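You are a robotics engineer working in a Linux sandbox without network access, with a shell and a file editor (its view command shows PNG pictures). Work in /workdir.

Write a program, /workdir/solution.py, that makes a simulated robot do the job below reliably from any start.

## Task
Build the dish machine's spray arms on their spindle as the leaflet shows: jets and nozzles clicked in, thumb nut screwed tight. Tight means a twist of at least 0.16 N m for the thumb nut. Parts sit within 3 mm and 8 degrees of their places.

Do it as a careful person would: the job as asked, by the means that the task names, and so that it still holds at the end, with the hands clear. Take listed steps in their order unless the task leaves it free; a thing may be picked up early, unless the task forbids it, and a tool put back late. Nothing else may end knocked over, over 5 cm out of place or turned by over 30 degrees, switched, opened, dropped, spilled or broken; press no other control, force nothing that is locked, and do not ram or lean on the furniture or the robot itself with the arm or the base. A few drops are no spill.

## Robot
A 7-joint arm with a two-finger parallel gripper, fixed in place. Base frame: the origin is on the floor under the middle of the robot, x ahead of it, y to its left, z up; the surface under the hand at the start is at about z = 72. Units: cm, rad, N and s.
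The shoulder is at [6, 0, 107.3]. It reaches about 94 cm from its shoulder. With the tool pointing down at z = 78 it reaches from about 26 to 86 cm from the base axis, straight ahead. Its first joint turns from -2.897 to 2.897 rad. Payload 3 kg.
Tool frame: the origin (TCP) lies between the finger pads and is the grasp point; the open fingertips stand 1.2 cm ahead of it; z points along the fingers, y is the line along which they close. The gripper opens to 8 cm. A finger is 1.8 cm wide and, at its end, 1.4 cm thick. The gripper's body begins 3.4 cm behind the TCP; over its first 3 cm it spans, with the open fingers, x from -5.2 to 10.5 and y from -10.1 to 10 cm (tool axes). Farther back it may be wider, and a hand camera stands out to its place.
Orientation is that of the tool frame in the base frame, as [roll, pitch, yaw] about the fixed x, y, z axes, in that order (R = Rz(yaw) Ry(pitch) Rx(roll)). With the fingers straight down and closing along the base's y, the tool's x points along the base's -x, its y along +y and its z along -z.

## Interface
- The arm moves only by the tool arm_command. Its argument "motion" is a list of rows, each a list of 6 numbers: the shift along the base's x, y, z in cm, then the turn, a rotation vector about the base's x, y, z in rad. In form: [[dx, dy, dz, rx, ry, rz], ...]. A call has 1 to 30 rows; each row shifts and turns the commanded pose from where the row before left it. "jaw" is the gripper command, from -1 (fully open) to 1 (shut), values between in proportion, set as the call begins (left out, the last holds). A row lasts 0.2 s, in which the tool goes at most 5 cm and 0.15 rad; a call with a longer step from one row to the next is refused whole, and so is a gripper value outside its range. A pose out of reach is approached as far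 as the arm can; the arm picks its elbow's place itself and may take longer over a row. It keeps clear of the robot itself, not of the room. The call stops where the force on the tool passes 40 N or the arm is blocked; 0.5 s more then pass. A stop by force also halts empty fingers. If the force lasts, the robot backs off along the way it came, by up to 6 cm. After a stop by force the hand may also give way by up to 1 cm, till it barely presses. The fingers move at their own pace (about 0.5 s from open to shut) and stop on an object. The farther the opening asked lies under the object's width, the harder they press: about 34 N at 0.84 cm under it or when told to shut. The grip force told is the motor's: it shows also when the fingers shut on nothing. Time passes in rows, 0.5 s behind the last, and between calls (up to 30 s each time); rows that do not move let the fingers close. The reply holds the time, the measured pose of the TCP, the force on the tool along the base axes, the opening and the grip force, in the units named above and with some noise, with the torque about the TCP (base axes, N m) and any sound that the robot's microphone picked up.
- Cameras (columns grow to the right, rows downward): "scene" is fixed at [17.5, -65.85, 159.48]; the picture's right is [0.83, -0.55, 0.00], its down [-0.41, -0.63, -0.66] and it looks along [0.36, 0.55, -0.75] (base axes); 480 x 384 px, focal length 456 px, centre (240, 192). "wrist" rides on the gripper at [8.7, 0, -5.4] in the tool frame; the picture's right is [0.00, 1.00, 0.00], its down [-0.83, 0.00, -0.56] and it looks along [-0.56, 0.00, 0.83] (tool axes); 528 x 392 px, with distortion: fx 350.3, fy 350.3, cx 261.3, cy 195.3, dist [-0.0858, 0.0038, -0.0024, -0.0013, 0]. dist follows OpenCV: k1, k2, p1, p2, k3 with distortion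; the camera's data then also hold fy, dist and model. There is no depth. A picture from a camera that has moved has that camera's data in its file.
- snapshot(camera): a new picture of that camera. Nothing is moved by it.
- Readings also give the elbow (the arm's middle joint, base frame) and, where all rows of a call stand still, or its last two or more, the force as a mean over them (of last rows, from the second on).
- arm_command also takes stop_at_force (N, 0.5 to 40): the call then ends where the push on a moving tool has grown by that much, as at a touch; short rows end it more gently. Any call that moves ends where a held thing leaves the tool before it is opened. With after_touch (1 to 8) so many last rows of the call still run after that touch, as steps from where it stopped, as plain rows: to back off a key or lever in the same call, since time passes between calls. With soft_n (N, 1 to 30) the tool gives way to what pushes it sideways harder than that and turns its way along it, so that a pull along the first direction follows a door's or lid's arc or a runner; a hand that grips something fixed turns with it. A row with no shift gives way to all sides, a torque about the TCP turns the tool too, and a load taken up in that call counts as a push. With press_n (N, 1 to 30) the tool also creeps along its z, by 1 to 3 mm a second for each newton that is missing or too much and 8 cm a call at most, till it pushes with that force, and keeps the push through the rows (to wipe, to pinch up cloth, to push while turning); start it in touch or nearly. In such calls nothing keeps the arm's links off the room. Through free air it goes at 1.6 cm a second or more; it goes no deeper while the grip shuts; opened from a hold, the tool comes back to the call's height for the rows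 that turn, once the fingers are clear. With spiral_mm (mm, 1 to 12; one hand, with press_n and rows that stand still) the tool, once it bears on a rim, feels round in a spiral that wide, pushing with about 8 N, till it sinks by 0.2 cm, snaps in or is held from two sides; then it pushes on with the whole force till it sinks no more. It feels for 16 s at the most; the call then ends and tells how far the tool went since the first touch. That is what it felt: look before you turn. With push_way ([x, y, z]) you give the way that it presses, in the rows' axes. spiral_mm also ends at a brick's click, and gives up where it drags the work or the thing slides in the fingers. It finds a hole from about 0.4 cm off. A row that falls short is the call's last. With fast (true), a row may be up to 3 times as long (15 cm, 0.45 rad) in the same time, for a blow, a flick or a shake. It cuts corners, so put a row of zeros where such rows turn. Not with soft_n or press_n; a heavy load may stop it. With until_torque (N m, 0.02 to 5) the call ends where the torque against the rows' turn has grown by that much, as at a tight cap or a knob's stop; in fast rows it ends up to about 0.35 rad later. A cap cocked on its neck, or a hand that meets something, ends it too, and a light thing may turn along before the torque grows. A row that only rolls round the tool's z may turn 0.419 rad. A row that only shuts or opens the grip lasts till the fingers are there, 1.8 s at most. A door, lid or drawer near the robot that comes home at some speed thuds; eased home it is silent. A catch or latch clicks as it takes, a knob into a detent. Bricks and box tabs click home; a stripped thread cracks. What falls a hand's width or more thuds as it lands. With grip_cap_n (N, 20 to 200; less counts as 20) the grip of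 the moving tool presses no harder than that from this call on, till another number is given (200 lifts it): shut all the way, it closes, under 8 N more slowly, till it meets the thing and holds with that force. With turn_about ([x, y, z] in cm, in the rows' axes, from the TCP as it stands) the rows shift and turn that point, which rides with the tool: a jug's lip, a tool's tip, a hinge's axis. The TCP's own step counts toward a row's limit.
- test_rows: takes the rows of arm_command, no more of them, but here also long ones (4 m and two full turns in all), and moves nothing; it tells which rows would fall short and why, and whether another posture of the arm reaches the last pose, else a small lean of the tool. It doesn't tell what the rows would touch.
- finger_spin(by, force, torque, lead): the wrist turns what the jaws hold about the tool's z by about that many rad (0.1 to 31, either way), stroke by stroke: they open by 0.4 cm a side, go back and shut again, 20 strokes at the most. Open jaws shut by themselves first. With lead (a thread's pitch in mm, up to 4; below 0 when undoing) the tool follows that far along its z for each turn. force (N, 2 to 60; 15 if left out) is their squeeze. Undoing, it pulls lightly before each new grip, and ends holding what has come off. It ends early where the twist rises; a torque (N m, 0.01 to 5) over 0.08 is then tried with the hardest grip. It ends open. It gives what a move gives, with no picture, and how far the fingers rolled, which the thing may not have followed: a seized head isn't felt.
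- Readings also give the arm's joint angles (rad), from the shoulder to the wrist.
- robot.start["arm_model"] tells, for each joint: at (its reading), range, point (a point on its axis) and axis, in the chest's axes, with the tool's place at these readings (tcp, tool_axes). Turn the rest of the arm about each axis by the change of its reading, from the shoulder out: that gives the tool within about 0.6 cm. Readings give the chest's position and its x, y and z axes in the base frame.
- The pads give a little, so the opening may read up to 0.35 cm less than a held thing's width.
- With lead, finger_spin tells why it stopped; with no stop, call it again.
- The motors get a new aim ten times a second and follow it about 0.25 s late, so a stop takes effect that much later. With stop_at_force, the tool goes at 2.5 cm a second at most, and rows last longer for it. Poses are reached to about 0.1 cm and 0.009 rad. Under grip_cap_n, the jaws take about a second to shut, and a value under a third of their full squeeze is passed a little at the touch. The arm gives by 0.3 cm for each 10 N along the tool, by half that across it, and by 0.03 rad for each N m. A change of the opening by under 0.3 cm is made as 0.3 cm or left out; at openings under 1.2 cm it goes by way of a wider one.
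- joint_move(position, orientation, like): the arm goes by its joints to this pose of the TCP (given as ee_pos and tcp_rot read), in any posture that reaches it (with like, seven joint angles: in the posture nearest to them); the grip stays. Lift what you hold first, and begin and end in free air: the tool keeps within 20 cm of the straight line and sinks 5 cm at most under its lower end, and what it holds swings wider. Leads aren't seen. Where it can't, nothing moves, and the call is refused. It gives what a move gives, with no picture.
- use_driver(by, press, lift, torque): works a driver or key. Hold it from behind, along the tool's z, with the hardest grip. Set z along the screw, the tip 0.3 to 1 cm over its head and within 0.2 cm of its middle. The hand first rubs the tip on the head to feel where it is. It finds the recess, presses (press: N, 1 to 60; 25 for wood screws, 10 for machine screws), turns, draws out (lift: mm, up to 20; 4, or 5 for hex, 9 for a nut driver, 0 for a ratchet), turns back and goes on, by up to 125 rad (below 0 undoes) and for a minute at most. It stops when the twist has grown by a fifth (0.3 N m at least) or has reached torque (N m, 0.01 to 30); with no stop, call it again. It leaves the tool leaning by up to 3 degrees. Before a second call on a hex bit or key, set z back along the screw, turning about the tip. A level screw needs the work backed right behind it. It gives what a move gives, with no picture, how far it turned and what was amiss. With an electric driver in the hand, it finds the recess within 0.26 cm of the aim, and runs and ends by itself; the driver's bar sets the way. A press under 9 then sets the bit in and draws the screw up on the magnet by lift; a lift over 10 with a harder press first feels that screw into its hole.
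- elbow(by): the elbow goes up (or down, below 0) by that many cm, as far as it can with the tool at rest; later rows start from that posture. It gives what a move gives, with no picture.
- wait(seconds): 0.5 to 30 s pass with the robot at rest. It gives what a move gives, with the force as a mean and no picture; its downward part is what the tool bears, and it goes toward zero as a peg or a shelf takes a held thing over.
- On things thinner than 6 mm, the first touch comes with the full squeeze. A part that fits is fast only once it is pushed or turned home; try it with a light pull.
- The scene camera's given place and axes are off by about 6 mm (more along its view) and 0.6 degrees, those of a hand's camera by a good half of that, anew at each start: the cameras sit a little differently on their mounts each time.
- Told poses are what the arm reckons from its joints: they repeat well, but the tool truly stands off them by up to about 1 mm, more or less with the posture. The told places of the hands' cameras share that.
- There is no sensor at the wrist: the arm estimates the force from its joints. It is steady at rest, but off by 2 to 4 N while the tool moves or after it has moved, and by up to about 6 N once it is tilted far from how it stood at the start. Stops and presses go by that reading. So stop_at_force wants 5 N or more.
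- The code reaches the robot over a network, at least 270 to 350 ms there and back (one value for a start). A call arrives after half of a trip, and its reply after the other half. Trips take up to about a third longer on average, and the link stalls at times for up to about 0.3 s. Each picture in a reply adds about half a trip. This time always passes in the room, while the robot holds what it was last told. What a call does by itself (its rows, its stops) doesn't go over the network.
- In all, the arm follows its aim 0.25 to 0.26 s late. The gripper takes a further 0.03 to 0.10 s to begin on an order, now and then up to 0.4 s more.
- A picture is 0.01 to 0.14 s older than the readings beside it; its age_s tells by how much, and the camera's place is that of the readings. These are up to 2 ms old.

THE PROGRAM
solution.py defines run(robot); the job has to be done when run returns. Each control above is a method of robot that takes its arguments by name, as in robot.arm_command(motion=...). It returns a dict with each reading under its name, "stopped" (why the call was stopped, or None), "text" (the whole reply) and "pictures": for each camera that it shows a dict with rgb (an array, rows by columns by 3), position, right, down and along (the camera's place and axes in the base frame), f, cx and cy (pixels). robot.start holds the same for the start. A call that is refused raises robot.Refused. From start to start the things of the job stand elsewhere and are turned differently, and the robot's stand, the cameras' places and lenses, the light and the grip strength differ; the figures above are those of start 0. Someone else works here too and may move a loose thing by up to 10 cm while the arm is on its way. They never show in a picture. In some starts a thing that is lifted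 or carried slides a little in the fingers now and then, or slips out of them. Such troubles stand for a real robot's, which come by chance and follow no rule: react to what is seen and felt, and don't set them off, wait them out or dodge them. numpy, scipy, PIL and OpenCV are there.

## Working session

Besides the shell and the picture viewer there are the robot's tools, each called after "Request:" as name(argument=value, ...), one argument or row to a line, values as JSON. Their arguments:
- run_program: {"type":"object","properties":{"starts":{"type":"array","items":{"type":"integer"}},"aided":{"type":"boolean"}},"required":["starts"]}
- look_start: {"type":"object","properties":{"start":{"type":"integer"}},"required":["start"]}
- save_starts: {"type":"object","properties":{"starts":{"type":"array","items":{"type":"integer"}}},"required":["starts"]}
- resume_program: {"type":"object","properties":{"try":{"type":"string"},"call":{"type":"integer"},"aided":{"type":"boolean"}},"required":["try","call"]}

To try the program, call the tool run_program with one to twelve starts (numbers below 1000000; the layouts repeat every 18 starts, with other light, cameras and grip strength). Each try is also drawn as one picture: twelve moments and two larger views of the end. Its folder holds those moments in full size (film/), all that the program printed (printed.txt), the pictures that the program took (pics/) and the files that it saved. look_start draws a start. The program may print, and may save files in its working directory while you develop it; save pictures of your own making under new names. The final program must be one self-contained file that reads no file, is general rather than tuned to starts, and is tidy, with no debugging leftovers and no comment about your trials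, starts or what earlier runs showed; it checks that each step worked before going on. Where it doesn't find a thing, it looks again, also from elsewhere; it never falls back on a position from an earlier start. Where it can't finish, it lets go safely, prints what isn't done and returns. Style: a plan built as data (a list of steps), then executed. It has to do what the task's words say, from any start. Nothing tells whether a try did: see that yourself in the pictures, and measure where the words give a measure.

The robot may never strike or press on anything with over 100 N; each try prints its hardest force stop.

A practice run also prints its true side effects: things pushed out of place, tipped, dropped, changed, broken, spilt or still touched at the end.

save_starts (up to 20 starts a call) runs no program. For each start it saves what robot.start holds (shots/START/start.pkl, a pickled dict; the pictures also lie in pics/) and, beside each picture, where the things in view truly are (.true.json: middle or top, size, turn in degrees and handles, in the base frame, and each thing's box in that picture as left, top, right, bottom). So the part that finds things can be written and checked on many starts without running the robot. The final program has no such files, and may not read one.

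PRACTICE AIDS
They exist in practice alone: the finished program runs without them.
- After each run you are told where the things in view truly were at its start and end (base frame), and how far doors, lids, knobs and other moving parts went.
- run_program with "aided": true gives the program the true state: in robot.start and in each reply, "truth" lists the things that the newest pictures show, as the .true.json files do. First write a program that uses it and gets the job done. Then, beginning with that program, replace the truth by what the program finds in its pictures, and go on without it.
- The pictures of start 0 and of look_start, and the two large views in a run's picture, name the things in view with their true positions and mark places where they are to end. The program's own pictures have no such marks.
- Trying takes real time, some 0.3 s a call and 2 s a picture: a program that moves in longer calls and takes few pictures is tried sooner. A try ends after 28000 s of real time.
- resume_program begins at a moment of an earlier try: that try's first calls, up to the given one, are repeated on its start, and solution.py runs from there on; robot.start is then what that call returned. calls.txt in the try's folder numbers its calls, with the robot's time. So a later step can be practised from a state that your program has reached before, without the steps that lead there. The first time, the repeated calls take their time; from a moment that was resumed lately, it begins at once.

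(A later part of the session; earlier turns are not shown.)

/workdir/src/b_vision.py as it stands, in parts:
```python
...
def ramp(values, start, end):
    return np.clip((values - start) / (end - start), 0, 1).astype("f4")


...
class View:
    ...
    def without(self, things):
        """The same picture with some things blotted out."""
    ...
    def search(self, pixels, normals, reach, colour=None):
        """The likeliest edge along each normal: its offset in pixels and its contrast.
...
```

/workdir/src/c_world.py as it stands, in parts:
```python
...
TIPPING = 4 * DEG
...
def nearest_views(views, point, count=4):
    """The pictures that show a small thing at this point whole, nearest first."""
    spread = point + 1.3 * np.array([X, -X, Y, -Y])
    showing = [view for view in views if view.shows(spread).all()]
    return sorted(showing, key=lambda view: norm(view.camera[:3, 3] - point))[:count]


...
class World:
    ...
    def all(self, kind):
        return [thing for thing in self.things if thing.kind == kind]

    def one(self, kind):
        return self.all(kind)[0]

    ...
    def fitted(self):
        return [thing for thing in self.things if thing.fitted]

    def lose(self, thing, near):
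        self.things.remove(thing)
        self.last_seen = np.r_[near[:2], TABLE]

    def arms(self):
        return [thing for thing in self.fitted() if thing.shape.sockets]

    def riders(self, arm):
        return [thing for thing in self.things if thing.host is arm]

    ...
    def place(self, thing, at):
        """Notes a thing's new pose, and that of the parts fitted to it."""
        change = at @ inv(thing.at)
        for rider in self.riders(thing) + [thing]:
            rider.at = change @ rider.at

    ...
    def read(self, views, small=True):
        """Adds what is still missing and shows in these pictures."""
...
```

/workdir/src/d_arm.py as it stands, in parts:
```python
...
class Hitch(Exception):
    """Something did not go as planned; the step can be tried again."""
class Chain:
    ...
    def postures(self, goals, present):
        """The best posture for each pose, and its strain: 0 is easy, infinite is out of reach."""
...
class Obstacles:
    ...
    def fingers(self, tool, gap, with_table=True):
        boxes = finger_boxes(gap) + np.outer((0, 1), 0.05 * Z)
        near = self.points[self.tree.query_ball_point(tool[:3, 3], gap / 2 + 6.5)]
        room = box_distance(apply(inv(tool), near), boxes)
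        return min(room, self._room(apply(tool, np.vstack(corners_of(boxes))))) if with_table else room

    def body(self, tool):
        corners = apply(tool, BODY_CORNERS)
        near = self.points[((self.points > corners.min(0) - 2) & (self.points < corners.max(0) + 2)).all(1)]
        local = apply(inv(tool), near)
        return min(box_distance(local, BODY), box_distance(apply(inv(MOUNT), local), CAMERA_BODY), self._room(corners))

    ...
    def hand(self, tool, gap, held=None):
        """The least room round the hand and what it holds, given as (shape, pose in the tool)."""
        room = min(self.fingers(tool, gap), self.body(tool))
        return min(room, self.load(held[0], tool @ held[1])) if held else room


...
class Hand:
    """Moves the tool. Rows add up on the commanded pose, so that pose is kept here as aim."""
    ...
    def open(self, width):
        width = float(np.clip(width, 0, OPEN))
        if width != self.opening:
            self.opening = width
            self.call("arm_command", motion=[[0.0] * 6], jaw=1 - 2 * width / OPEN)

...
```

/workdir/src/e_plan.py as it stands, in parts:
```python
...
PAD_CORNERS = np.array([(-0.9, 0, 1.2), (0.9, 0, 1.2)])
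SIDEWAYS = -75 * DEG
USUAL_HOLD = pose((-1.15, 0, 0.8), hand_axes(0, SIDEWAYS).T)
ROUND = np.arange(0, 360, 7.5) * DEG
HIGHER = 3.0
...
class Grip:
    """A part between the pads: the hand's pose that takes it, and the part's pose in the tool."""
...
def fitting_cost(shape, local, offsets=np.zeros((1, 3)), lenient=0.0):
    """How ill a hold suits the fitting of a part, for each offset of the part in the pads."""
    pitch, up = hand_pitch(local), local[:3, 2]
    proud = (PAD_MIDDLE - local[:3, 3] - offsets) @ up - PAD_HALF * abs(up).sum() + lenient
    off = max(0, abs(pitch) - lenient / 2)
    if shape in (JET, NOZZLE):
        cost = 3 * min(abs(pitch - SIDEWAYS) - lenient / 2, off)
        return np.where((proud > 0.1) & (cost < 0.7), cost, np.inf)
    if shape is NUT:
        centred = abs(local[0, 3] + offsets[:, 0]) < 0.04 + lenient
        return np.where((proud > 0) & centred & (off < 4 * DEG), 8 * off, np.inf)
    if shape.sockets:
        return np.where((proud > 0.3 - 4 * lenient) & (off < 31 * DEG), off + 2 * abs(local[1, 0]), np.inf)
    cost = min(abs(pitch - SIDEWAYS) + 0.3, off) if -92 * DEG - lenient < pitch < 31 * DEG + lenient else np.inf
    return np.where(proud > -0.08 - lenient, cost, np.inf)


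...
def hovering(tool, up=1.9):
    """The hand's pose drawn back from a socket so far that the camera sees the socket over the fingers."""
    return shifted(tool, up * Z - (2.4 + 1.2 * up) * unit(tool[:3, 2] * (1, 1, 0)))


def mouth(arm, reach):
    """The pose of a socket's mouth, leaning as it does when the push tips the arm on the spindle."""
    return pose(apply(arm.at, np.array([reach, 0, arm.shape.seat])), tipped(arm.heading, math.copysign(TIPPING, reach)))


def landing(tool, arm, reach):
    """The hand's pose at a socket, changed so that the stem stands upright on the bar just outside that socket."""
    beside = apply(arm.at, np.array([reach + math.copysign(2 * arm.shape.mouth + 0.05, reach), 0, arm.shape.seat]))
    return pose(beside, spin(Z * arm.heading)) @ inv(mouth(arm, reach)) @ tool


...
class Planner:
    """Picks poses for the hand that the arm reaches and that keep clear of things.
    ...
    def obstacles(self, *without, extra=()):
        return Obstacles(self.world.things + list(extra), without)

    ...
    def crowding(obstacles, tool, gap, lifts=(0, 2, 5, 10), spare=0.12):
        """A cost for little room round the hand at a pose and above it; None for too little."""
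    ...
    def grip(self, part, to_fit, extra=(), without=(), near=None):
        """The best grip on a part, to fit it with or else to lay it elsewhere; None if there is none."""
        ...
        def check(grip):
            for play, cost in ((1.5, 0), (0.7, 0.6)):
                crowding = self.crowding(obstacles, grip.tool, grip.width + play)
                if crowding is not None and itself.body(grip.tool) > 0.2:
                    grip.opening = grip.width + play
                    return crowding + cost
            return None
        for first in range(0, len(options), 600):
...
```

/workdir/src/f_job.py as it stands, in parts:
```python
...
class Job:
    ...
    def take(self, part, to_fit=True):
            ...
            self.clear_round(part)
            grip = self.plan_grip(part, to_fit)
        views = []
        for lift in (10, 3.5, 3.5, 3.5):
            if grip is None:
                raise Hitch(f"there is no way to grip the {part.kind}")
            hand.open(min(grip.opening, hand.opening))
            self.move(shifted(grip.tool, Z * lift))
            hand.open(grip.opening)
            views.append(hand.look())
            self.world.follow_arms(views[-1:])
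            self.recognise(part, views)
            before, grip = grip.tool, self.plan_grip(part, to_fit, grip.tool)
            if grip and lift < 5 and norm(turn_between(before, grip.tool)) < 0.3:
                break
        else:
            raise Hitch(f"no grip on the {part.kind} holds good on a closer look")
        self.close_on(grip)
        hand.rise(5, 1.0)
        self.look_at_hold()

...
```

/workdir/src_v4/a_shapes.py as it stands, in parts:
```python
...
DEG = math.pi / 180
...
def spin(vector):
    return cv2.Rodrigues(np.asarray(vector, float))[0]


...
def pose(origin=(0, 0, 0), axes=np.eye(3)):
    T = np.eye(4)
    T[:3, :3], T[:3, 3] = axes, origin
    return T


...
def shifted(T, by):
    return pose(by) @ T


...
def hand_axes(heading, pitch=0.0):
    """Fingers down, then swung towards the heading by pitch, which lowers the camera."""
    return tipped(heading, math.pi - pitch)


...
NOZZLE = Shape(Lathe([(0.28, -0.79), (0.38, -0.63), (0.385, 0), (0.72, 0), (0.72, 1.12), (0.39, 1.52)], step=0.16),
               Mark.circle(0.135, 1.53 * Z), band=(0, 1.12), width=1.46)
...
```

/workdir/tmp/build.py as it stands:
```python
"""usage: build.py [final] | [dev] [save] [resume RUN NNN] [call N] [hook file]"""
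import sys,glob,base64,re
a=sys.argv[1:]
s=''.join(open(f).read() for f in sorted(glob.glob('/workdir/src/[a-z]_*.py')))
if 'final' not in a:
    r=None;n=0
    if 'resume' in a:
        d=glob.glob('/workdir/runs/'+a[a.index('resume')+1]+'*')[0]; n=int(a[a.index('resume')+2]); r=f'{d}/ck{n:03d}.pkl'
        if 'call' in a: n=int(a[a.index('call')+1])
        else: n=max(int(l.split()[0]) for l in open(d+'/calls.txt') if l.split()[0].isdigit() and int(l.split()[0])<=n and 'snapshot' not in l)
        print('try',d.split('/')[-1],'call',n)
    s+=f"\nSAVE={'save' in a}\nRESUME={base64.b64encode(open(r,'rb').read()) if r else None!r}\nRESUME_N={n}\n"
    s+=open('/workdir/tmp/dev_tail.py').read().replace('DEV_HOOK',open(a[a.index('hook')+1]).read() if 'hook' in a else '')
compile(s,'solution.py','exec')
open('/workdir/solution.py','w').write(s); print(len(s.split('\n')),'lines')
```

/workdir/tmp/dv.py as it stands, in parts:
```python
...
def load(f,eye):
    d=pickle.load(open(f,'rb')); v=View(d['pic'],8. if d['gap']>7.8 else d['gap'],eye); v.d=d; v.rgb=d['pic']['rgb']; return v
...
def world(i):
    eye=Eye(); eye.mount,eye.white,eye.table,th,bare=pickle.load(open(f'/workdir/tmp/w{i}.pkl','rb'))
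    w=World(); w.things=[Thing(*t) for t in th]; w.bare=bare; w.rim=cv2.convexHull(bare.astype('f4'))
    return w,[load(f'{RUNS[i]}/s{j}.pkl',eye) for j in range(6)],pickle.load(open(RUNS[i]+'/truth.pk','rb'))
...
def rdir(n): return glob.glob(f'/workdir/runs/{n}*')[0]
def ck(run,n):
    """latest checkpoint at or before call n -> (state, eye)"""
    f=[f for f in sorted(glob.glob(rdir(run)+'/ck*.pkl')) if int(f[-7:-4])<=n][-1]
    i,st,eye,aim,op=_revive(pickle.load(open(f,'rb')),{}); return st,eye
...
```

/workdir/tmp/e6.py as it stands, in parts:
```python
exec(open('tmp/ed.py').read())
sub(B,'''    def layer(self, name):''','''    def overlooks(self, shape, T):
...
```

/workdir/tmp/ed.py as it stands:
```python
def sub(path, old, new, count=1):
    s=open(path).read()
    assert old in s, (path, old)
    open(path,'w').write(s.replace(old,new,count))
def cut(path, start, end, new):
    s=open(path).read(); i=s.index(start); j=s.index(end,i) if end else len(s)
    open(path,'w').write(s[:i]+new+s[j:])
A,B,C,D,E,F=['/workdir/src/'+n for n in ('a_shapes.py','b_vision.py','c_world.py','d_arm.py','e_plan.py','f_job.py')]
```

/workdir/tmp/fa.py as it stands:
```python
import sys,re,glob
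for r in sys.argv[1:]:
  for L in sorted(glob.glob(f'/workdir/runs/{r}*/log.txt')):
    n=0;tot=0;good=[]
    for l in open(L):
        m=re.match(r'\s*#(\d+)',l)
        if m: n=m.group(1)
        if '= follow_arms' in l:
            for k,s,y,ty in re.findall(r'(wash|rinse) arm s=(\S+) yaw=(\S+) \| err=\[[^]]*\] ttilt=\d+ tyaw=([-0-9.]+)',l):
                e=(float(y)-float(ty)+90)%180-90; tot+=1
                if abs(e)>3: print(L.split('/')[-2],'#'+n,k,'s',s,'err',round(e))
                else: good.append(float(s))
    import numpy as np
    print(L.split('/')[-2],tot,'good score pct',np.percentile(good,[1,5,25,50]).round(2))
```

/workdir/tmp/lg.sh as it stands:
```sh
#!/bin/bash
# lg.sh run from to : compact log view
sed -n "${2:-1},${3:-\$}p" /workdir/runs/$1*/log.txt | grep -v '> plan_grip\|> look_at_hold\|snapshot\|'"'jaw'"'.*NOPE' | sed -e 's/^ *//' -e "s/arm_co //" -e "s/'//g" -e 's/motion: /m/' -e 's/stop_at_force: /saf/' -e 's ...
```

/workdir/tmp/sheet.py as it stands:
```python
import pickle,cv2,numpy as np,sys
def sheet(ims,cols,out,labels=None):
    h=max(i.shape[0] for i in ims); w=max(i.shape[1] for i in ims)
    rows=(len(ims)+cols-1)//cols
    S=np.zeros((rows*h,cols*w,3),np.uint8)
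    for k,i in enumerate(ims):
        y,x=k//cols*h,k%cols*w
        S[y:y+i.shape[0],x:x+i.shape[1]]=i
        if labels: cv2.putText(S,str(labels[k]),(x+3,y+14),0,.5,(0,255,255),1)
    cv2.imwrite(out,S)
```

```bash
cd /workdir && cat > tmp/dg.py <<'EOF'
import sys,re,glob
for r in sys.argv[1:]:
  for L in sorted(glob.glob(f'/workdir/runs/{r}*/log.txt')):
    ls=open(L).read().split('\n'); s=''; n=0; ev=[]
    for l in ls:
        t=l.strip(); m=re.match(r'#(\d+)',t)
        if m:
            n=int(m.group(1))
            if 'heard' in t and 'snap' not in t: ev.append(f"#{n} "+re.search(r'heard[^\']*',t).group(0))
            if 'joint_' in t: ev.append(f'#{n} unwind')
            if 'stopped' in t and 'saf' not in t.replace('stop_at_force','saf'): ev.append(f'#{n} '+t[t.index('stopped'):][:70])
            if 'out of reach' in t: ev.append(f'#{n} out of reach')
            if 'finger' in t[:14]: s+='N' if 'torque asked' in t else 'n'
            if "'heard: snap" in t: s+='!'
        if t.startswith('> set_in'): s+=' '+t.split()[2][0]
        if t.startswith('> press_home'): s+='P'
        if t.startswith('> straighten'): s+='S'
        if t.startswith('> screw'): s+=' '
        if t.startswith(('> uncover','> clear_round','> unscrew')): ev.append(f'#{n} '+t[2:].split('@')[0])
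    print(L.split('/')[-2],s,'| lays',sum(l.strip().startswith('> lay') for l in ls),'turns',sum(l.strip().startswith('> turn') for l in ls),'|','; '.join(ev))
EOF
python tmp/dg.py 035 036; python tmp/fa.py 036 | grep -v pct; for r in 036_start199 036_start207 035_start198; do grep -B14 "HITCH over_socket the socket" runs/$r/log.txt | grep -v "^ *#" | grep -i "look_at_hold\|> set_in\|follow_arms" | head -2| cut -c1-220; grep -n "> set_in\|= look_at_hold\|> set_arms\|= over_socket" runs/$r/log.txt | grep -B3 "> set_arms 0.069" | cut -c1-150; done
```

```text
035_start198  b! r! r! b! n! n! n! n n!   nnN | lays 9 turns 1 | #592 unwind
035_start202  b! r! r! b! n! nP! nPS! n! nnN | lays 4 turns 4 | #379 uncover spacer
036_start199  b! r! r! b b! n! n n! n! n n! nnN | lays 6 turns 5 | #277 uncover blue jet
036_start203  b! r! r! b! nP! n! n! n!   nnN | lays 5 turns 1 | #590 uncover nut
036_start204  b! r! r! b! n! nP! n! n! nnN | lays 6 turns 1 | #39 unwind
036_start207  b! r! r! b b! n! n! n! n! nnN | lays 5 turns 1 | 
        = follow_arms wash arm s=0.61 yaw=-23.4 | err=[-0.05  0.05 -0.05] ttilt=0 tyaw=-23.0; rinse arm s=0.65 yaw=0.7 | err=[-0.    0.07 -0.05] ttilt=0 tyaw=-179.0 (1.2s)
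        = follow_arms wash arm s=0.72 yaw=-23.3 | err=[ 0.01  0.01 -0.03] ttilt=0 tyaw=-23.0; rinse arm s=0.65 yaw=65.3 | err=[ 0.05 -0.   -0.01] ttilt=0 tyaw=-115.0 (0.2s)
705:      = look_at_hold o=[-1.11 -0.    0.75] pitch=-86.0 y=0.00 nozzle@[ 41.33 -49.68  83.03] tilt=0 s=0.69 | err=[-0.07  0.12  0.03] ttilt=1 tyaw=1
730:  > set_in nozzle rinse arm@[ 39.21 -54.75  82.  ] tilt=0 s=0.62 yaw=68.2 | err=[ 0.01  0.05 -0.1 ] ttilt=0 tyaw=-112.0 -11.0
749:        = look_at_hold o=[-1.08  0.    0.78] pitch=-85.4 y=-0.00 nozzle@[ -0.8  -58.13  77.68] tilt=91 s=0.64 | err=[ 0.   -0.03 -0.02] ttilt=90 t
751:      > set_arms 0.06981317007977318
--
944:  > set_in nozzle rinse arm@[ 39.27 -54.79  82.02] tilt=0 s=0.59 yaw=66.1 | err=[ 0.07  0.11 -0.08] ttilt=0 tyaw=-114.0 -5.5
963:        = look_at_hold o=[-1.02 -0.    0.65] pitch=-84.8 y=0.00 nozzle@[ 57.43 -10.05  77.78] tilt=90 s=0.72 | err=[-0.07  0.05 -0.02] ttilt=90 ty
968:        = look_at_hold o=[-1.01 -0.    0.64] pitch=-85.1 y=0.00 nozzle@[ 32.32 -59.16  87.59] tilt=4 s=0.67 | err=[-0.08  0.04 -0.01] ttilt=4 tyaw
970:      > set_arms 0.06981317007977318
            = look_at_hold o=[-0.99  0.    0.72] pitch=-85.2 y=0.00 blue jet@[12.35 57.67 77.05] tilt=89 s=0.73 | err=[-0.05  0.07  0.05] ttilt=89 tyaw=149.0 (0.2s)
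        = follow_arms wash arm s=0.66 yaw=-91.7 | err=[-0.03  0.04 -0.02] ttilt=0 tyaw=-92.0 (0.1s)
425:      = look_at_hold o=[-1.04 -0.01  0.81] pitch=-75.2 y=-0.00 red jet@[50.96 37.34 78.1 ] tilt=0 s=0.77 | err=[-0.04  0.04 -0.  ] ttilt=0 tyaw=-9
451:  > set_in blue jet wash arm@[51.23 49.94 77.6 ] tilt=0 s=0.62 yaw=-91.5 | err=[-0.07  0.04 -0.1 ] ttilt=0 tyaw=-92.0 -6.5
476:        = look_at_hold o=[-1.    0.    0.72] pitch=-85.3 y=0.00 blue jet@[10.92 57.91 78.  ] tilt=90 s=0.74 | err=[-0.08  0.01  0.  ] ttilt=90 tya
478:      > set_arms 0.06981317007977318
            = look_at_hold o=[-1.03 -0.01  0.63] pitch=-86.6 y=-0.00 nozzle@[ 48.62 -32.31  76.79] tilt=90 s=0.69 | err=[-0.08 -0.01  0.09] ttilt=89 tyaw=-116.0 (0.2s)
        = follow_arms wash arm s=0.71 yaw=25.4 | err=[ 0.03 -0.1  -0.01] ttilt=0 tyaw=-154.0; rinse arm s=0.61 yaw=116.5 | err=[ 0.03 -0.03 -0.03] ttilt=0 tyaw=-63.0 (0.2s)
822:  > set_in nozzle rinse arm@[66.52 -6.09 82.02] tilt=0 s=0.67 yaw=116.5 | err=[ 0.02  0.01 -0.08] ttilt=0 tyaw=-63.0 -5.5
842:        = look_at_hold o=[-1.04 -0.    0.65] pitch=-86.0 y=-0.00 nozzle@[ 39.97 -43.07  77.75] tilt=91 s=0.69 | err=[-0.03 -0.07  0.05] ttilt=90 t
846:        = look_at_hold o=[-1.04 -0.    0.64] pitch=-86.4 y=-0.00 nozzle@[ 65.56 -14.18  87.62] tilt=4 s=0.69 | err=[-0.04 -0.08  0.02] ttilt=4 tya
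848:      > set_arms 0.06981317007977318
```

```bash
cd /workdir && export OMP_NUM_THREADS=1 OPENBLAS_NUM_THREADS=1 && cat > tmp/p3.py <<'EOF'
exec(open('/workdir/tmp/dv.py').read())
class R: pass
def setup(run,n,lay):
    st,eye=ck(run,n); r=R(); r.start=pickle.load(open(f'/workdir/shots/{lay}/start.pkl','rb')); h=Hand(r); return st,h,Planner(h,st['world'])
def why(pl,held,arm,reach):
    w=pl.world; ob=pl.obstacles(); below=pl.obstacles(arm,*w.riders(arm))
    tools=[mouth(arm,reach)@pose(axes=spin(Z*t))@inv(held.hold) for t in ROUND]
    st=pl.hand.chain.postures(tools,pl.hand.joints)[1]
    hv=pl.hand.chain.postures([shifted(hovering(t),up*Z) for up in (0,HIGHER) for t in tools],pl.hand.joints)[1].reshape(2,-1).max(0)
    s=''
    for t,a,b in zip(tools,st,hv):
        gap=held.width+.8; sunk=shifted(t,-Z*TIPPING*abs(reach)); landed=shifted(landing(t,arm,reach),.8*Z)
        if a==np.inf: c='.'
        elif b==np.inf: c=','
        elif below.body(sunk)<.15: c='b'
        elif below.fingers(sunk,gap)<.1: c='f'
        elif ob.hand(hovering(t),gap,(NOZZLE,held.hold))<.25: c='h'
        elif ob.body(landed)<.2: c='l'
        elif below.body(shifted(landed,-Z*TIPPING*abs(reach)))<.15: c='L'
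        elif pl.crowding(ob,shifted(t,.3*Z),gap,(0,2,5),-.3) is None: c='c'
        else: c='O'
        s+=c
    return s
if __name__=='__main__':
  for run,lay,line,kind,reach in (('036_start199',1,730,'rinse arm',-11),('036_start199',1,944,'rinse arm',-5.5),('036_start207',9,451,'wash arm',-6.5),('035_start198',0,822,'rinse arm',-5.5)):
    import re
    n=max(int(m) for m in re.findall(r'#(\d+)',''.join(open(rdir(run)+'/log.txt').readlines()[:line])))
    st,h,pl=setup(run,n,lay); w=pl.world; arm=w.one(kind)
    print(run,reach,[round(a.heading/DEG) for a in w.arms()],[round(a.heading/DEG) for a in st['ghosts']],w.one('spindle').at[:2,3])
    for p,o in ((-75,(-1.15,0,.8)),(-80,(-1.05,0,.72)),(-86,(-1.03,0,.65))):
        print('  ',p,why(pl,Grip(None,None,pose(o,hand_axes(0,p*DEG).T),1.44),arm,reach))
EOF
python tmp/p3.py
```

```text
036_start199 -11 [48, 68] [-24, 66] [ 39.225 -54.762]
   -75 bbbbb...bbOOOOOOOOO,.....................,bbbbbb
   -80 bbbbb...bblbbbbbbbb,.....................,bbbbbb
   -86 bbbbb,.,bbbbbbbbbbb.......................bbbbbb
036_start199 -5.5 [-23, 66] [-24, 66] [ 39.225 -54.762]
   -75 bbbbb....lOOOOOccccll,...................bbbbbbb
   -80 bbbbbb...bOOOOOccccll,...................,bbbbbb
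   -86 bbbbbb,,bbbbbbOclllll....................,bbbbbb
036_start207 -6.5 [-92] [89, 179] [51.279 49.966]
   -75 bbbbbbbb.......................,ccOOOOObbb...bbb
   -80 bbbbbbbb.......................,ccOOOOlbbb...bbb
   -86 bbbbbbb,........................bbbbbbbbbbb,bbbb
035_start198 -5.5 [25, 117] [25, 115] [66.542 -6.077]
   -75 bbbbbb...lOOOOOcccclll,.................,bbbbbbb
   -80 bbbbbb...bOOOOOcccclll,.................,bbbbbbb
   -86 bbbbbbb,bbbbbbOcllllll,.................,bbbbbbb
```

```bash
cd /workdir && cat > tmp/e7.py <<'EOF'
exec(open('tmp/ed.py').read())
sub(E,'''SIDEWAYS = -75 * DEG
USUAL_HOLD = pose((-1.15, 0, 0.8), hand_axes(0, SIDEWAYS).T)''','''SIDEWAYS, FLATTEST = -75 * DEG, -82.5 * DEG
USUAL_HOLD = pose((-1.05, 0, 0.72), hand_axes(0, -81 * DEG).T)''')
sub(E,"return np.where((proud > 0.1) & (cost < 0.7), cost, np.inf)","return np.where((proud > 0.1) & (cost < 0.7) & (pitch > FLATTEST - lenient), cost, np.inf)")
EOF
python tmp/e7.py; L=runs/036_start203/log.txt; grep -n "^nut@" $L | cut -c1-150; a=$(grep -n "===== step 17" $L | head -1 | cut -d: -f1); W=170 bash tmp/lg.sh 036_start203 $a | grep -v "^#.*gap=[0-9.]* $\|follow_arms\|HITCH \(screw\|take\)\|recover" | head -32; python - <<'EOF'
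import pickle,glob,re
# when did the rack of start 204 move
last=None
for f in sorted(glob.glob('/workdir/runs/036_start204/v*.pkl')):
    for t in pickle.load(open(f,'rb'))['truth'] or []:
        if t['name']=='nozzle rack':
            k=(t['centre'],t['yaw'])
            if k!=last: print(f[-8:],k,'prev seen',prev if last else ''); last=k
            prev=f[-8:]
EOF
```

```text
32:nut@[ 65.43 -35.14  74.71] tilt=2 s=0.67 | err=[-0.07 -0.14  0.01] ttilt=0 tyaw=33.0 (36.3s)
===== step 17 thumb nut screwed tight after call 574 cpu=147
> screw
> take nut@[ 65.43 -35.14 74.71] tilt=2 s=0.67 | err=[-0.07 -0.14 0.01] ttilt=0 tyaw=33.0
= plan_grip [ 65.41 -35.14 75.45] head=-90 pitch=-0 o=[-0.01 0. 1.54] pitch=-0.7 y=-0.00 c=0.6 w=3.4 op=4.9 (0.6s)
> study nut@[ 65.43 -35.14 74.71] tilt=2 s=0.67 | err=[-0.07 -0.14 0.01] ttilt=0 tyaw=33.0
= recognise True nut@[ 65.46 -35.07 74.64] tilt=1 s=0.70 | err=[-0.04 -0.07 -0.06] ttilt=0 tyaw=33.0 (1.0s)
= plan_grip [ 65.44 -35.07 75.38] head=-90 pitch=-0 o=[-0. 0. 1.54] pitch=-0.0 y=-0.00 c=0.5 w=3.4 op=4.9 (0.5s)
= recognise False nut@[ 65.46 -35.07 74.64] tilt=1 s=0.70 | err=[-0.04 -0.07 -0.06] ttilt=0 tyaw=33.0 (0.0s)
thumb nut screwed tight: the nut is not where it was
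===== step 17 thumb nut screwed tight after call 585 cpu=150
> screw
> _read
= _read [] (7.2s)
> take nut@[ 67.5 -51.74 73.77] tilt=89 s=0.31 | err=[ 2. -16.74 -0.93] ttilt=0 tyaw=33.0
= plan_grip None (5.7s)
> uncover nut@[ 67.5 -51.74 73.77] tilt=89 s=0.31 | err=[ 2. -16.74 -0.93] ttilt=0 tyaw=33.0
= plan_grip None (6.1s)
> study nut@[ 67.5 -51.74 73.77] tilt=89 s=0.31 | err=[ 2. -16.74 -0.93] ttilt=0 tyaw=33.0
= recognise False nut@[ 67.5 -51.74 73.77] tilt=89 s=0.31 | err=[ 2. -16.74 -0.93] ttilt=0 tyaw=33.0 (1.1s)
!! HITCH study the nut is not where it was
thumb nut screwed tight: the nut is not where it was
===== step 17 thumb nut screwed tight after call 597 cpu=172
> screw
> _read
= _read [] (10.5s)
> take nut@[ 65.21 -34.55 73.9 ] tilt=1 s=0.70 | err=[-0.29 0.45 -0.8 ] ttilt=0 tyaw=33.0
= plan_grip [ 65.23 -34.55 75.36] head=-90 pitch=-0 o=[ 0. -0. 2.26] pitch=0.1 y=0.00 c=1.9 w=3.4 op=4.9 (0.9s)
> study nut@[ 65.21 -34.55 73.9 ] tilt=1 s=0.70 | err=[-0.29 0.45 -0.8 ] ttilt=0 tyaw=33.0
= recognise True nut@[ 65.44 -35.07 74.69] tilt=1 s=0.65 | err=[-0.06 -0.07 -0.01] ttilt=0 tyaw=33.0 (1.0s)
= plan_grip [ 65.45 -35.07 75.43] head=-90 pitch=-0 o=[-0.01 -0. 1.54] pitch=-0.4 y=0.00 c=0.6 w=3.4 op=4.9 (0.5s)
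= recognise True nut@[ 65.42 -35.05 74.63] tilt=2 s=0.57 | err=[-0.08 -0.05 -0.07] ttilt=0 tyaw=33.0 (0.4s)
= plan_grip [ 65.41 -35.06 75.37] head=-90 pitch=0 o=[0.03 0. 1.54] pitch=1.8 y=-0.00 c=0.8 w=3.4 op=4.9 (0.5s)
v004.pkl ([72.8, 29.3, 73.3], -58.0) prev seen 
v580.pkl ([72.8, 29.6, 73.3], -62.0) prev seen v575.pkl
```

```bash
cd /workdir && grep -h "^nut@" runs/03*/log.txt runs/01[0-9]*/log.txt | awk '{print $0}' | sed -e 's/nut@\[[^]]*\] //' -e 's/tyaw.*//' | sort -t= -k3 | cut -c1-70 | head -12; L=runs/036_start204/log.txt; a=$(grep -n "#572 " $L | cut -d: -f1); W=170 bash tmp/lg.sh 036_start204 $((a-6)) $((a+16)); sed -n '/    def read(self/,/    def recognise/p' src/c_world.py; grep -n "SURE =" src/*.py
```

```text
tilt=53 s=0.33 | err=[-18.24 -16.3    0.28] ttilt=180 
tilt=2 s=0.67 | err=[-0.07 -0.14  0.01] ttilt=0 
tilt=1 s=0.72 | err=[ 0.06 -0.01 -0.04] ttilt=0 
tilt=1 s=0.72 | err=[ 0.14  0.02 -0.06] ttilt=0 
tilt=3 s=0.72 | err=[-0.01 -0.14 -0.07] ttilt=0 
tilt=2 s=0.73 | err=[-0.07 -0.09 -0.05] ttilt=0 
tilt=2 s=0.73 | err=[-0.07 -0.1  -0.03] ttilt=0 
tilt=1 s=0.74 | err=[ 0.09 -0.01 -0.06] ttilt=0 
tilt=0 s=0.74 | err=[ 0.13  0.02 -0.04] ttilt=0 
tilt=0 s=0.76 | err=[ 0.01  0.   -0.03] ttilt=0 
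tilt=1 s=0.76 | err=[ 0.09 -0.04 -0.05] ttilt=0 
tilt=1 s=0.77 | err=[ 0.07  0.04 -0.01] ttilt=0 
= clicked_in True in=0.75 lean r-1 t2 s=0.92 TRUTH t3 a0 y177 r5.51 tan-0.01 in0.77 (0.4s)
===== step 15 washer on the spindle after call 570 cpu=144
> thread washer
> take washer@[77.34 27.4 74.65] tilt=2 s=0.82 | err=[ 0.04 0. -0.15] ttilt=0 tyaw=-58.0
= plan_grip [77.33 27.4 75.61] head=-15 pitch=-0 o=[0.01 0. 1.16] pitch=1.5 y=-0.00 c=1.3 w=3.0 op=4.5 (0.8s)
#571 {m24} p=[77.35, 27.52, 85.64] F=[-0.3, -1.6, 0.2] gap=2.27 
#572 {m1, jaw: np.float64(-0.12)} p=[77.35, 27.52, 85.63] F=[-0.3, -1.5, 0.1] gap=4.47 
= follow_arms wash arm s=0.00 yaw=86.0 | err=[-0.03 -0.08 -0.03] ttilt=0 tyaw=86.0; rinse arm s=0.00 yaw=-3.4 | err=[-0.07 -0.07 -0.06] ttilt=0 tyaw=177.0 (0.0s)
= recognise True washer@[77.35 27.32 74.67] tilt=1 s=0.85 | err=[ 0.05 -0.08 -0.13] ttilt=0 tyaw=-58.0 (0.2s)
= plan_grip [77.35 27.31 75.63] head=-15 pitch=-0 o=[0. 0. 1.16] pitch=0.3 y=-0.00 c=1.4 w=3.0 op=4.5 (0.8s)
#574 {m6} p=[77.31, 27.38, 79.09] F=[0.1, -0.4, 0.2] gap=4.47 
= follow_arms wash arm s=0.00 yaw=86.0 | err=[-0.03 -0.08 -0.03] ttilt=0 tyaw=86.0; rinse arm s=0.00 yaw=-3.4 | err=[-0.07 -0.07 -0.06] ttilt=0 tyaw=177.0 (0.0s)
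= recognise True washer@[77.3 27.34 74.78] tilt=0 s=0.84 | err=[ 0. -0.06 -0.02] ttilt=0 tyaw=-58.0 (0.5s)
= plan_grip [77.3 27.33 75.74] head=-15 pitch=-0 o=[0. 0. 1.16] pitch=0.0 y=-0.00 c=1.3 w=3.0 op=4.5 (0.8s)
#576 {m3} p=[77.32, 27.38, 78.76] F=[0.5, -1.4, 0.9] gap=4.47 
#577 {m12, safnp.int64(8)} p=[77.25, 27.42, 75.79] F=[-0.6, -1.8, 1.6] gap=4.47 
#578 {m1, jaw: np.float64(1.0)} p=[77.29, 27.46, 75.8] F=[-1.1, -2.2, 0.9] gap=2.81 
#579 {m7} p=[77.27, 27.41, 80.72] F=[-0.7, -0.6, -0.4] gap=2.81 
= look_at_hold o=[-0.05 -0.01 1.16] pitch=0.1 y=0.00 washer@[77.31 27.38 79.74] tilt=1 s=0.53 | err=[ 0.01 -0.02 -0.06] ttilt=0 tyaw=-61.0 (0.2s)
> over_tip
    def read(self, views, small=True):
        """Adds what is still missing and shows in these pictures."""
        for kind in self.missing():
            if KINDS[kind][0].reach > 3:
                self._find_large(views, kind)
        kinds = [kind for kind in self.missing() if KINDS[kind][0].reach < 3]
        if small and kinds:
            canvas = Canvas(views, lambda xy: self.ground(xy) + 1.0)
            for kind in kinds:
                self._find_small(canvas, kind)

    def _find_large(self, views, kind):
        shape, colour, count = KINDS[kind]
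        flat, top, headings = shape, shape.seat or shape.high[2], np.arange(0, 180, 4) * DEG
        if kind == "spindle":
            top, headings = 0.5, [0]
        elif kind == "leaflet":
            if not self.all("spindle"):
                return
            flat, top = LEAFLET_FOOT, 0.5
            headings = bearing(self.one("spindle").middle) + np.arange(-60, 61, 3) * DEG
        canvas = Canvas(views, TABLE + top)
        while len(self.all(kind)) < count:
            image, _ = canvas.layer(colour, [thing for thing in self.things if not thing.small])
            score, at = canvas.stencil_match(image, flat, math.ceil(flat.high[:2].max()) + 4, headings)
            at = fit(views, shape, at, [1, 1, 0.05, 0.002, 0.002, 0.1], ROUGH[:2] + FINE, colour)
            thing = Thing(kind, at, edge_score(views, shape, at))
            if score < 0.45 or thing.score < 0.4:
                return
            self.things.append(thing)

    def _find_small(self, canvas, kind):
        shape, colour, count = KINDS[kind]
        tall = self.all("leaflet") + self.fitted()
        arms = self.all("wash arm") + self.all("rinse arm")
        image, _ = canvas.layer(colour, self.things if kind == "nut" else tall + arms * (kind == "spacer"))
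        blur = 0.45 * shape.high[0] / canvas.CELL
        seeds = list(canvas.peaks(cv2.GaussianBlur(image, (0, 0), blur), 0.2, shape.high[0])[:24])
        if kind == "nut":
            holes, _ = canvas.layer("hole", tall + arms + [thing for thing in self.things if thing.small])
            seeds += list(canvas.peaks(cv2.GaussianBlur(holes, (0, 0), 1.2), 0.12, 1.5)[:24])
        found = [self.identify(canvas.views, kind, seed) for seed in seeds if self.on_table(seed, 1.0)]
        for thing in sorted(filter(None, found), key=lambda thing: -thing.score):
            apart = all(norm(other.middle - thing.middle) > 1.3 for other in self.things)
            if apart and thing.score > (0.3 if kind == "nut" else self.SURE) and len(self.all(kind)) < count:
                self.things.append(thing)

    def map_table(self, views):
        canvas = Canvas(views, TABLE)
        image, _ = canvas.layer("table")
        bare = cv2.erode((image > 0.5).astype("u1"), np.ones((5, 5)))
        _, labels, stats, _ = cv2.connectedComponentsWithStats(bare)
        main = labels == 1 + stats[1:, cv2.CC_STAT_AREA].argmax()
        self.bare = np.vstack([self.bare, canvas.points[::4, ::4, :2][main[::4, ::4]]])
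        self.rim = cv2.convexHull(self.bare.astype("f4"))

    def on_table(self, point, margin):
        return cv2.pointPolygonTest(self.rim, (float(point[0]), float(point[1])), True) > margin

    def recognise(self, thing, views):
src/c_world.py:117:    SURE = 0.45
```

```bash
cd /workdir && sed -n '/^class World/,/    def all(self/p' src/c_world.py && cat > tmp/e8.py <<'EOF'
exec(open('tmp/ed.py').read())
sub(C,'''            if apart and thing.score > (0.3 if kind == "nut" else self.SURE) and len(self.all(kind)) < count:
''','''            lenient = kind == "nut" and all(norm(point - thing.middle) > 3 for point in self.refuted)
            if apart and thing.score > (0.3 if lenient else self.SURE) and len(self.all(kind)) < count:
''')
sub(C,'''        self.things.remove(thing)
''','''        self.things.remove(thing)
        self.refuted.append(thing.middle)
''')
sub(C,'''    def recognise(self, thing, views):''','''    def in_sight(self, thing, views):
        """Whether any of the pictures has a free view of a loose thing's place."""
        return not thing.small or bool(nearest_views([view.without(self.fitted()) for view in views], thing.middle))

    def recognise(self, thing, views):''')
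sub(F,'''            self.recognise(part, views)
            before, grip''','''            if self.world.in_sight(part, views):
                self.recognise(part, views)
            before, grip''')
sub(F,'''            hand.open(grip.opening)
            part.studied = False
            raise Hitch(f"the fingers did not close''','''            hand.open(grip.opening)
            self.world.lose(part, part.middle)
            raise Hitch(f"the fingers did not close''')
sub(E,'''                    return crowding + cost
''','''                    return crowding + cost + 2 * ramp(obstacles.fingers(grip.tool, grip.width - 0.2, False), 0.15, -0.1)
''')
EOF
python tmp/e8.py; grep -n "self.last_seen" src/c_world.py
```

```text
class World:
    """The things that have been found, and the part of the table that is known to be bare."""

    SURE = 0.45

    def __init__(self):
        self.things = []
        self.bare = np.zeros((0, 2))
        self.last_seen = None

    def all(self, kind):
122:        self.last_seen = None
139:        self.last_seen = np.r_[near[:2], TABLE]
```

```bash
cd /workdir && python - <<'EOF'
exec(open('tmp/ed.py').read())
sub(C,"        self.last_seen = None\n","        self.last_seen, self.refuted = None, []\n")
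EOF
python tmp/undef.py | grep -v "unused local"; python tmp/build.py save
```

```text
unused globals {'SAVE', 'RESUME', 'run', 'RESUME_N'}
unused methods []
long lines [951, 995, 1481]
2419 lines
```

Request:
run_program(
  starts=[208,209,210,213,214,215],
  aided=true,
)

```text
start 208: the program ran to its end; ended at 1487 s after 690 calls; force stops 0; side effects: none; picture: runs/037_start208/film.png
truly, at the start (base frame, cm): arm bearing middle [47.5, 74.9, 72.5], turned -6.0 degrees; wash arm middle [19.1, 62.9, 73.2], turned 45.0 degrees; arm spacer middle [23.1, 56.3, 73.1], turned 13.0 degrees; rinse arm middle [56.0, 35.7, 73.0], turned -179.0 degrees; thrust washer middle [78.7, 20.7, 74.8], turned -45.0 degrees; red jet middle [40.5, 40.1, 73.0], turned -55.0 degrees; blue jet middle [43.9, 65.3, 73.0], turned 14.0 degrees; blue jet middle [51.4, 62.6, 73.0], turned -40.0 degrees; red jet middle [55.9, 55.6, 73.0], turned -113.0 degrees; rinse nozzle middle [79.8, 31.5, 72.7], turned -38.0 degrees; rinse nozzle middle [84.8, 32.3, 72.7], turned 14.0 degrees; rinse nozzle middle [67.5, 43.5, 72.7], turned -103.0 degrees; thumb nut middle [73.7, 31.2, 73.4], turned -117.0 degrees; jet rack middle [37.1, 58.3, 73.2], turned -45.0 degrees
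truly, at the end (base frame, cm): wash arm middle [58.4, 42.8, 77.7], turned -44.0 degrees; arm spacer middle [58.4, 42.8, 80.0], turned -73.0 degrees; rinse arm middle [58.3, 42.8, 82.1], turned 46.0 degrees; thrust washer middle [58.4, 42.8, 83.3], turned -72.0 degrees; red jet middle [67.3, 34.1, 78.6], turned -107.0 degrees; blue jet middle [63.0, 38.3, 78.6], turned -140.0 degrees; blue jet middle [53.7, 47.4, 78.6], turned -131.0 degrees; red jet middle [49.4, 51.5, 78.6], turned 147.0 degrees; rinse nozzle middle [50.7, 34.9, 82.9], turned -85.0 degrees; rinse nozzle middle [65.9, 50.7, 82.9], turned 100.0 degrees; rinse nozzle middle [54.5, 38.8, 83.0], turned 149.0 degrees; rinse nozzle middle [62.1, 46.8, 82.9], turned 134.0 degrees; thumb nut middle [58.3, 42.8, 84.4], turned -53.0 degrees; spray arm leaflet middle [77.2, 58.5, 85.3], turned -46.0 degrees; jet rack middle [37.1, 58.3, 73.2], turned -45.0 degrees; nozzle rack middle [73.9, 21.5, 73.3], turned -45.0 degrees
The spray arms are built.

start 209: the program ran to its end; ended at 1475 s after 647 calls; force stops 0; side effects: none; picture: runs/037_start209/film.png
truly, at the start (base frame, cm): arm bearing middle [85.6, -2.3, 72.5], turned 83.0 degrees; wash arm middle [82.9, 28.6, 73.2], turned -110.0 degrees; arm spacer middle [67.7, 8.8, 75.0], turned -5.0 degrees; rinse arm middle [84.6, -28.6, 73.0], turned -67.0 degrees; thrust washer middle [67.0, -33.9, 74.8], turned -101.0 degrees; red jet middle [90.4, 1.0, 73.0], turned 86.0 degrees; blue jet middle [61.4, 35.4, 73.0], turned 43.0 degrees; blue jet middle [71.9, 32.0, 73.0], turned -27.0 degrees; red jet middle [59.3, 3.5, 73.0], turned -142.0 degrees; rinse nozzle middle [73.5, 4.6, 72.7], turned 148.0 degrees; rinse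 nozzle middle [69.6, -12.7, 72.7], turned 104.0 degrees; rinse nozzle middle [61.7, -8.7, 72.7], turned -26.0 degrees; rinse nozzle middle [69.7, -38.8, 72.7], turned 86.0 degrees; thumb nut middle [80.9, -25.4, 73.2], turned 6.0 degrees; jet rack middle [64.3, 17.3, 73.2], turned -88.0 degrees
truly, at the end (base frame, cm): wash arm middle [76.6, -6.0, 77.7], turned -89.0 degrees; arm spacer middle [76.6, -6.0, 80.0], turned -46.0 degrees; rinse arm middle [76.5, -6.0, 82.1], turned 0.0 degrees; thrust washer middle [76.5, -6.0, 83.3], turned -111.0 degrees; red jet middle [76.2, 6.5, 78.6], turned 143.0 degrees; blue jet middle [76.7, -12.5, 78.6], turned -177.0 degrees; blue jet middle [76.4, 0.5, 78.6], turned 173.0 degrees; red jet middle [76.9, -18.5, 78.6], turned -178.0 degrees; rinse nozzle middle [87.5, -6.0, 82.9], turned 89.0 degrees; rinse nozzle middle [82.0, -6.0, 82.9], turned 102.0 degrees; rinse nozzle middle [71.0, -6.0, 82.9], turned 100.0 degrees; rinse nozzle middle [65.5, -6.0, 82.9], turned 177.0 degrees; thumb nut middle [76.5, -6.0, 84.4], turned 8.0 degrees; jet rack middle [64.3, 17.3, 73.2], turned -88.0 degrees; spray arm leaflet middle [105.4, 1.9, 85.3], turned -94.0 degrees; nozzle rack middle [65.0, -29.5, 73.3], turned -101.0 degrees
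spacer on the spindle: the spacer is not where it was
The spray arms are built.

start 210: the program ran to its end; ended at 1521 s after 601 calls; force stops 0; side effects: none; picture: runs/037_start210/film.png
truly, at the start (base frame, cm): arm bearing middle [57.3, 42.1, 74.4], turned -72.0 degrees; wash arm middle [75.8, 35.2, 73.2], turned 92.0 degrees; arm spacer middle [59.8, 15.3, 73.1], turned 14.0 degrees; rinse arm middle [75.4, -7.6, 73.0], turned -84.0 degrees; thrust washer middle [62.1, -17.0, 74.8], turned -87.0 degrees; red jet middle [44.6, 26.8, 73.0], turned -112.0 degrees; blue jet middle [54.7, 53.2, 73.0], turned 132.0 degrees; blue jet middle [69.8, 52.1, 73.0], turned 76.0 degrees; red jet middle [39.9, 33.1, 73.0], turned 25.0 degrees; rinse nozzle middle [54.7, 0.3, 72.7], turned -126.0 degrees; rinse nozzle middle [82.3, 10.9, 72.7], turned -131.0 degrees; rinse nozzle middle [54.6, -27.0, 72.7], turned 13.0 degrees; rinse nozzle middle [71.2, 10.0, 72.7], turned -111.0 degrees; thumb nut middle [51.8, -17.5, 72.8], turned -29.0 degrees; jet rack middle [61.1, 35.9, 73.2], turned -86.0 degrees
truly, at the end (base frame, cm): arm bearing middle [66.5, 14.0, 76.0], turned -108.0 degrees; wash arm middle [66.5, 14.0, 77.7], turned 145.0 degrees; arm spacer middle [66.5, 14.0, 80.0], turned 19.0 degrees; rinse arm middle [66.5, 14.0, 82.1], turned 54.0 degrees; thrust washer middle [62.1, -17.0, 74.8], turned -87.0 degrees; red jet middle [56.2, 21.1, 78.6], turned 93.0 degrees; blue jet middle [71.9, 10.3, 78.6], turned -124.0 degrees; blue jet middle [61.2, 17.7, 78.6], turned -161.0 degrees; red jet middle [76.8, 6.9, 78.6], turned -124.0 degrees; rinse nozzle middle [51.9, -20.2, 72.8], turned -60.0 degrees; rinse nozzle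 middle [60.1, 5.1, 82.9], turned 171.0 degrees; thumb nut middle [51.9, -17.5, 72.8], turned -29.0 degrees; nozzle rack middle [59.1, -13.1, 73.3], turned -87.0 degrees
clear the space round the spindle: the nozzle is not where it was
second nozzle in the rinse arm: the arm did not get through: stopped in row 10: the held thing left the tool; 
fourth nozzle in the rinse arm: there is no way to grip the nut
fourth nozzle in the rinse arm: there is no way to grip the nozzle
fourth nozzle in the rinse arm: there is no way to grip the nozzle
fourth nozzle in the rinse arm: there is no way to grip the nozzle
fourth nozzle in the rinse arm: there is no way to grip the nozzle
fourth nozzle in the rinse arm: there is no way to grip the nozzle
Not done: fourth nozzle in the rinse arm; washer on the spindle; arms crossed; thumb nut screwed tight; arms still crossed

start 213: the program ran to its end; ended at 1371 s after 626 calls; force stops 0; side effects: none; picture: runs/037_start213/film.png
truly, at the start (base frame, cm): arm bearing middle [46.3, 8.1, 73.5], turned -125.0 degrees; wash arm middle [70.4, 23.5, 73.2], turned -103.0 degrees; arm spacer middle [80.5, 26.0, 73.1], turned -60.0 degrees; rinse arm middle [78.8, -19.5, 73.0], turned 90.0 degrees; thrust washer middle [66.4, -35.0, 74.8], turned -87.0 degrees; red jet middle [58.2, 33.3, 73.0], turned -153.0 degrees; blue jet middle [78.8, 1.4, 73.0], turned -135.0 degrees; blue jet middle [49.2, -2.7, 73.0], turned -149.0 degrees; red jet middle [61.5, 1.9, 73.0], turned 85.0 degrees; rinse nozzle middle [62.2, -17.7, 72.7], turned -80.0 degrees; rinse nozzle middle [53.7, -28.3, 72.7], turned 93.0 degrees; rinse nozzle middle [67.0, -13.2, 72.7], turned 142.0 degrees; rinse nozzle middle [65.9, -45.3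, 72.7], turned -19.0 degrees; thumb nut middle [73.9, -39.3, 72.8], turned -28.0 degrees; nozzle rack middle [63.4, -31.1, 73.3], turned -87.0 degrees
truly, at the end (base frame, cm): wash arm middle [66.6, -6.0, 77.7], turned -91.0 degrees; arm spacer middle [66.6, -6.0, 80.0], turned -82.0 degrees; rinse arm middle [66.5, -6.1, 82.1], turned 177.0 degrees; thrust washer middle [66.6, -6.0, 83.3], turned -10.0 degrees; red jet middle [66.3, -18.5, 78.6], turned -92.0 degrees; blue jet middle [66.4, -12.5, 78.6], turned 153.0 degrees; blue jet middle [66.7, 0.5, 78.6], turned 171.0 degrees; red jet middle [66.8, 6.5, 78.6], turned 113.0 degrees; rinse nozzle middle [72.0, -6.3, 82.9], turned -87.0 degrees; rinse nozzle middle [61.0, -5.8, 82.9], turned -96.0 degrees; rinse nozzle middle [77.5, -6.6, 82.9], turned -43.0 degrees; rinse nozzle middle [55.5, -5.5, 82.9], turned 170.0 degrees; thumb nut middle [66.5, -6.0, 84.4], turned -23.0 degrees; nozzle rack middle [63.4, -31.1, 73.3], turned -87.0 degrees; jet rack middle [52.9, 11.7, 73.2], turned -88.0 degrees; spray arm leaflet middle [95.6, -3.7, 85.3], turned -87.0 degrees
clear the space round the spindle: the red jet is not where it was
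thumb nut screwed tight: the arm did not get through: stopped in row 6: the held thing left the tool; the comm
The spray arms are built.

start 214: the program ran to its end; ended at 447 s after 161 calls; force stops 0; side effects: none; picture: runs/037_start214/film.png
truly, at the start (base frame, cm): arm bearing middle [69.6, -9.7, 72.8], turned -160.0 degrees; wash arm middle [82.2, 13.0, 73.2], turned 78.0 degrees; arm spacer middle [65.9, -4.9, 73.1], turned 101.0 degrees; rinse arm middle [81.2, -45.2, 73.0], turned -117.0 degrees; thrust washer middle [68.6, -49.1, 74.8], turned -89.0 degrees; red jet middle [61.9, -11.0, 73.0], turned -22.0 degrees; blue jet middle [84.8, -14.2, 73.0], turned -123.0 degrees; blue jet middle [73.5, 25.3, 73.0], turned -167.0 degrees; red jet middle [77.9, -8.6, 73.0], turned -96.0 degrees; rinse nozzle middle [55.8, -34.9, 72.7], turned -74.0 degrees; rinse nozzle middle [85.5, -21.3, 72.7], turned 54.0 degrees; rinse nozzle middle [81.6, -25.0, 72.7], turned 134.0 degrees; rinse nozzle middle [73.6, -20.0, 73.3], turned 34.0 degrees; thumb nut middle [75.3, -30.6, 72.8], turned -3.0 degrees
truly, at the end (base frame, cm): arm bearing middle [69.6, -9.7, 72.8], turned -160.0 degrees; wash arm middle [82.2, 13.0, 73.2], turned 78.0 degrees; arm spacer middle [65.9, -4.9, 73.1], turned 101.0 degrees; rinse arm middle [42.7, -48.1, 73.0], turned 110.0 degrees; thrust washer middle [68.6, -49.1, 74.8], turned -89.0 degrees; red jet middle [52.3, 6.5, 73.1], turned 90.0 degrees; blue jet middle [46.4, -31.3, 73.1], turned -120.0 degrees; blue jet middle [73.5, 25.3, 73.0], turned -167.0 degrees; red jet middle [53.4, 23.8, 73.1], turned -60.0 degrees; rinse nozzle middle [55.8, -34.9, 72.7], turned -74.0 degrees; rinse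 nozzle middle [85.5, -21.3, 72.7], turned 54.0 degrees; rinse nozzle middle [50.0, -42.4, 72.8], turned -120.0 degrees; rinse nozzle middle [43.7, -20.8, 72.7], turned 60.0 degrees; thumb nut middle [75.3, -30.6, 72.8], turned -3.0 degrees; jet rack middle [67.5, 10.0, 73.2], turned -90.0 degrees
clear the space round the spindle: there is no clear way for the hand
clear the space round the spindle: there is no clear way for the hand
clear the space round the spindle: there is no clear way for the hand
clear the space round the spindle: there is no clear way for the hand
clear the space round the spindle: there is no clear way for the hand
clear the space round the spindle: the fingers met something on their way to the nozzle
clear the space round the spindle: there is no clear way for the hand
clear the space round the spindle: there is no clear way for the hand
Not done: clear the space round the spindle; bearing on the spindle; wash arm on the spindle; first blue jet in an inner socket; first red jet in an outer socket; second red jet in an outer socket; se

start 215: the program ran to its end; ended at 1584 s after 713 calls; force stops 0; side effects: none; picture: runs/037_start215/film.png
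truly, at the start (base frame, cm): arm bearing middle [30.6, 61.7, 74.4], turned 13.0 degrees; wash arm middle [41.2, 74.1, 73.2], turned -53.0 degrees; arm spacer middle [61.8, 51.7, 73.1], turned 14.0 degrees; rinse arm middle [77.7, 36.1, 73.0], turned 124.0 degrees; thrust washer middle [71.6, 27.8, 74.8], turned -45.0 degrees; red jet middle [10.7, 65.2, 73.0], turned -70.0 degrees; blue jet middle [38.4, 48.3, 73.0], turned -89.0 degrees; blue jet middle [47.6, 38.6, 73.0], turned 109.0 degrees; red jet middle [24.0, 43.8, 73.0], turned -85.0 degrees; rinse nozzle middle [77.8, 20.8, 72.7], turned -57.0 degrees; rinse nozzle middle [42.0, 50.9, 72.7], turned 113.0 degrees; rinse nozzle middle [54.8, 35.5, 72.7], turned -55.0 degrees; rinse nozzle middle [54.0, 30.4, 72.7], turned 19.0 degrees; thumb nut middle [57.9, 45.7, 72.8], turned 159.0 degrees
truly, at the end (base frame, cm): arm bearing middle [51.3, 49.8, 76.0], turned 4.0 degrees; wash arm middle [51.3, 49.8, 77.7], turned 45.0 degrees; arm spacer middle [51.3, 49.8, 80.0], turned -128.0 degrees; rinse arm middle [51.2, 49.8, 82.1], turned -44.0 degrees; thrust washer middle [51.2, 49.8, 83.3], turned 17.0 degrees; red jet middle [42.5, 40.9, 78.6], turned 164.0 degrees; blue jet middle [55.9, 54.4, 78.6], turned -54.0 degrees; blue jet middle [46.7, 45.2, 78.6], turned -46.0 degrees; red jet middle [60.1, 58.7, 78.6], turned -51.0 degrees; rinse nozzle middle [47.3, 53.6, 82.9], turned -127.0 degrees; rinse nozzle middle [59.2, 42.2, 82.9], turned -37.0 degrees; rinse nozzle middle [43.3, 57.4, 82.9], turned 176.0 degrees; rinse nozzle middle [55.2, 46.0, 82.9], turned -140.0 degrees; thumb nut middle [51.3, 49.8, 84.4], turned -173.0 degrees; jet rack middle [30.8, 65.2, 73.2], turned -42.0 degrees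; nozzle rack middle [66.8, 28.6, 73.3], turned -45.0 degrees
wash arm on the spindle: the wash arm is not where it was
The spray arms are built.
```

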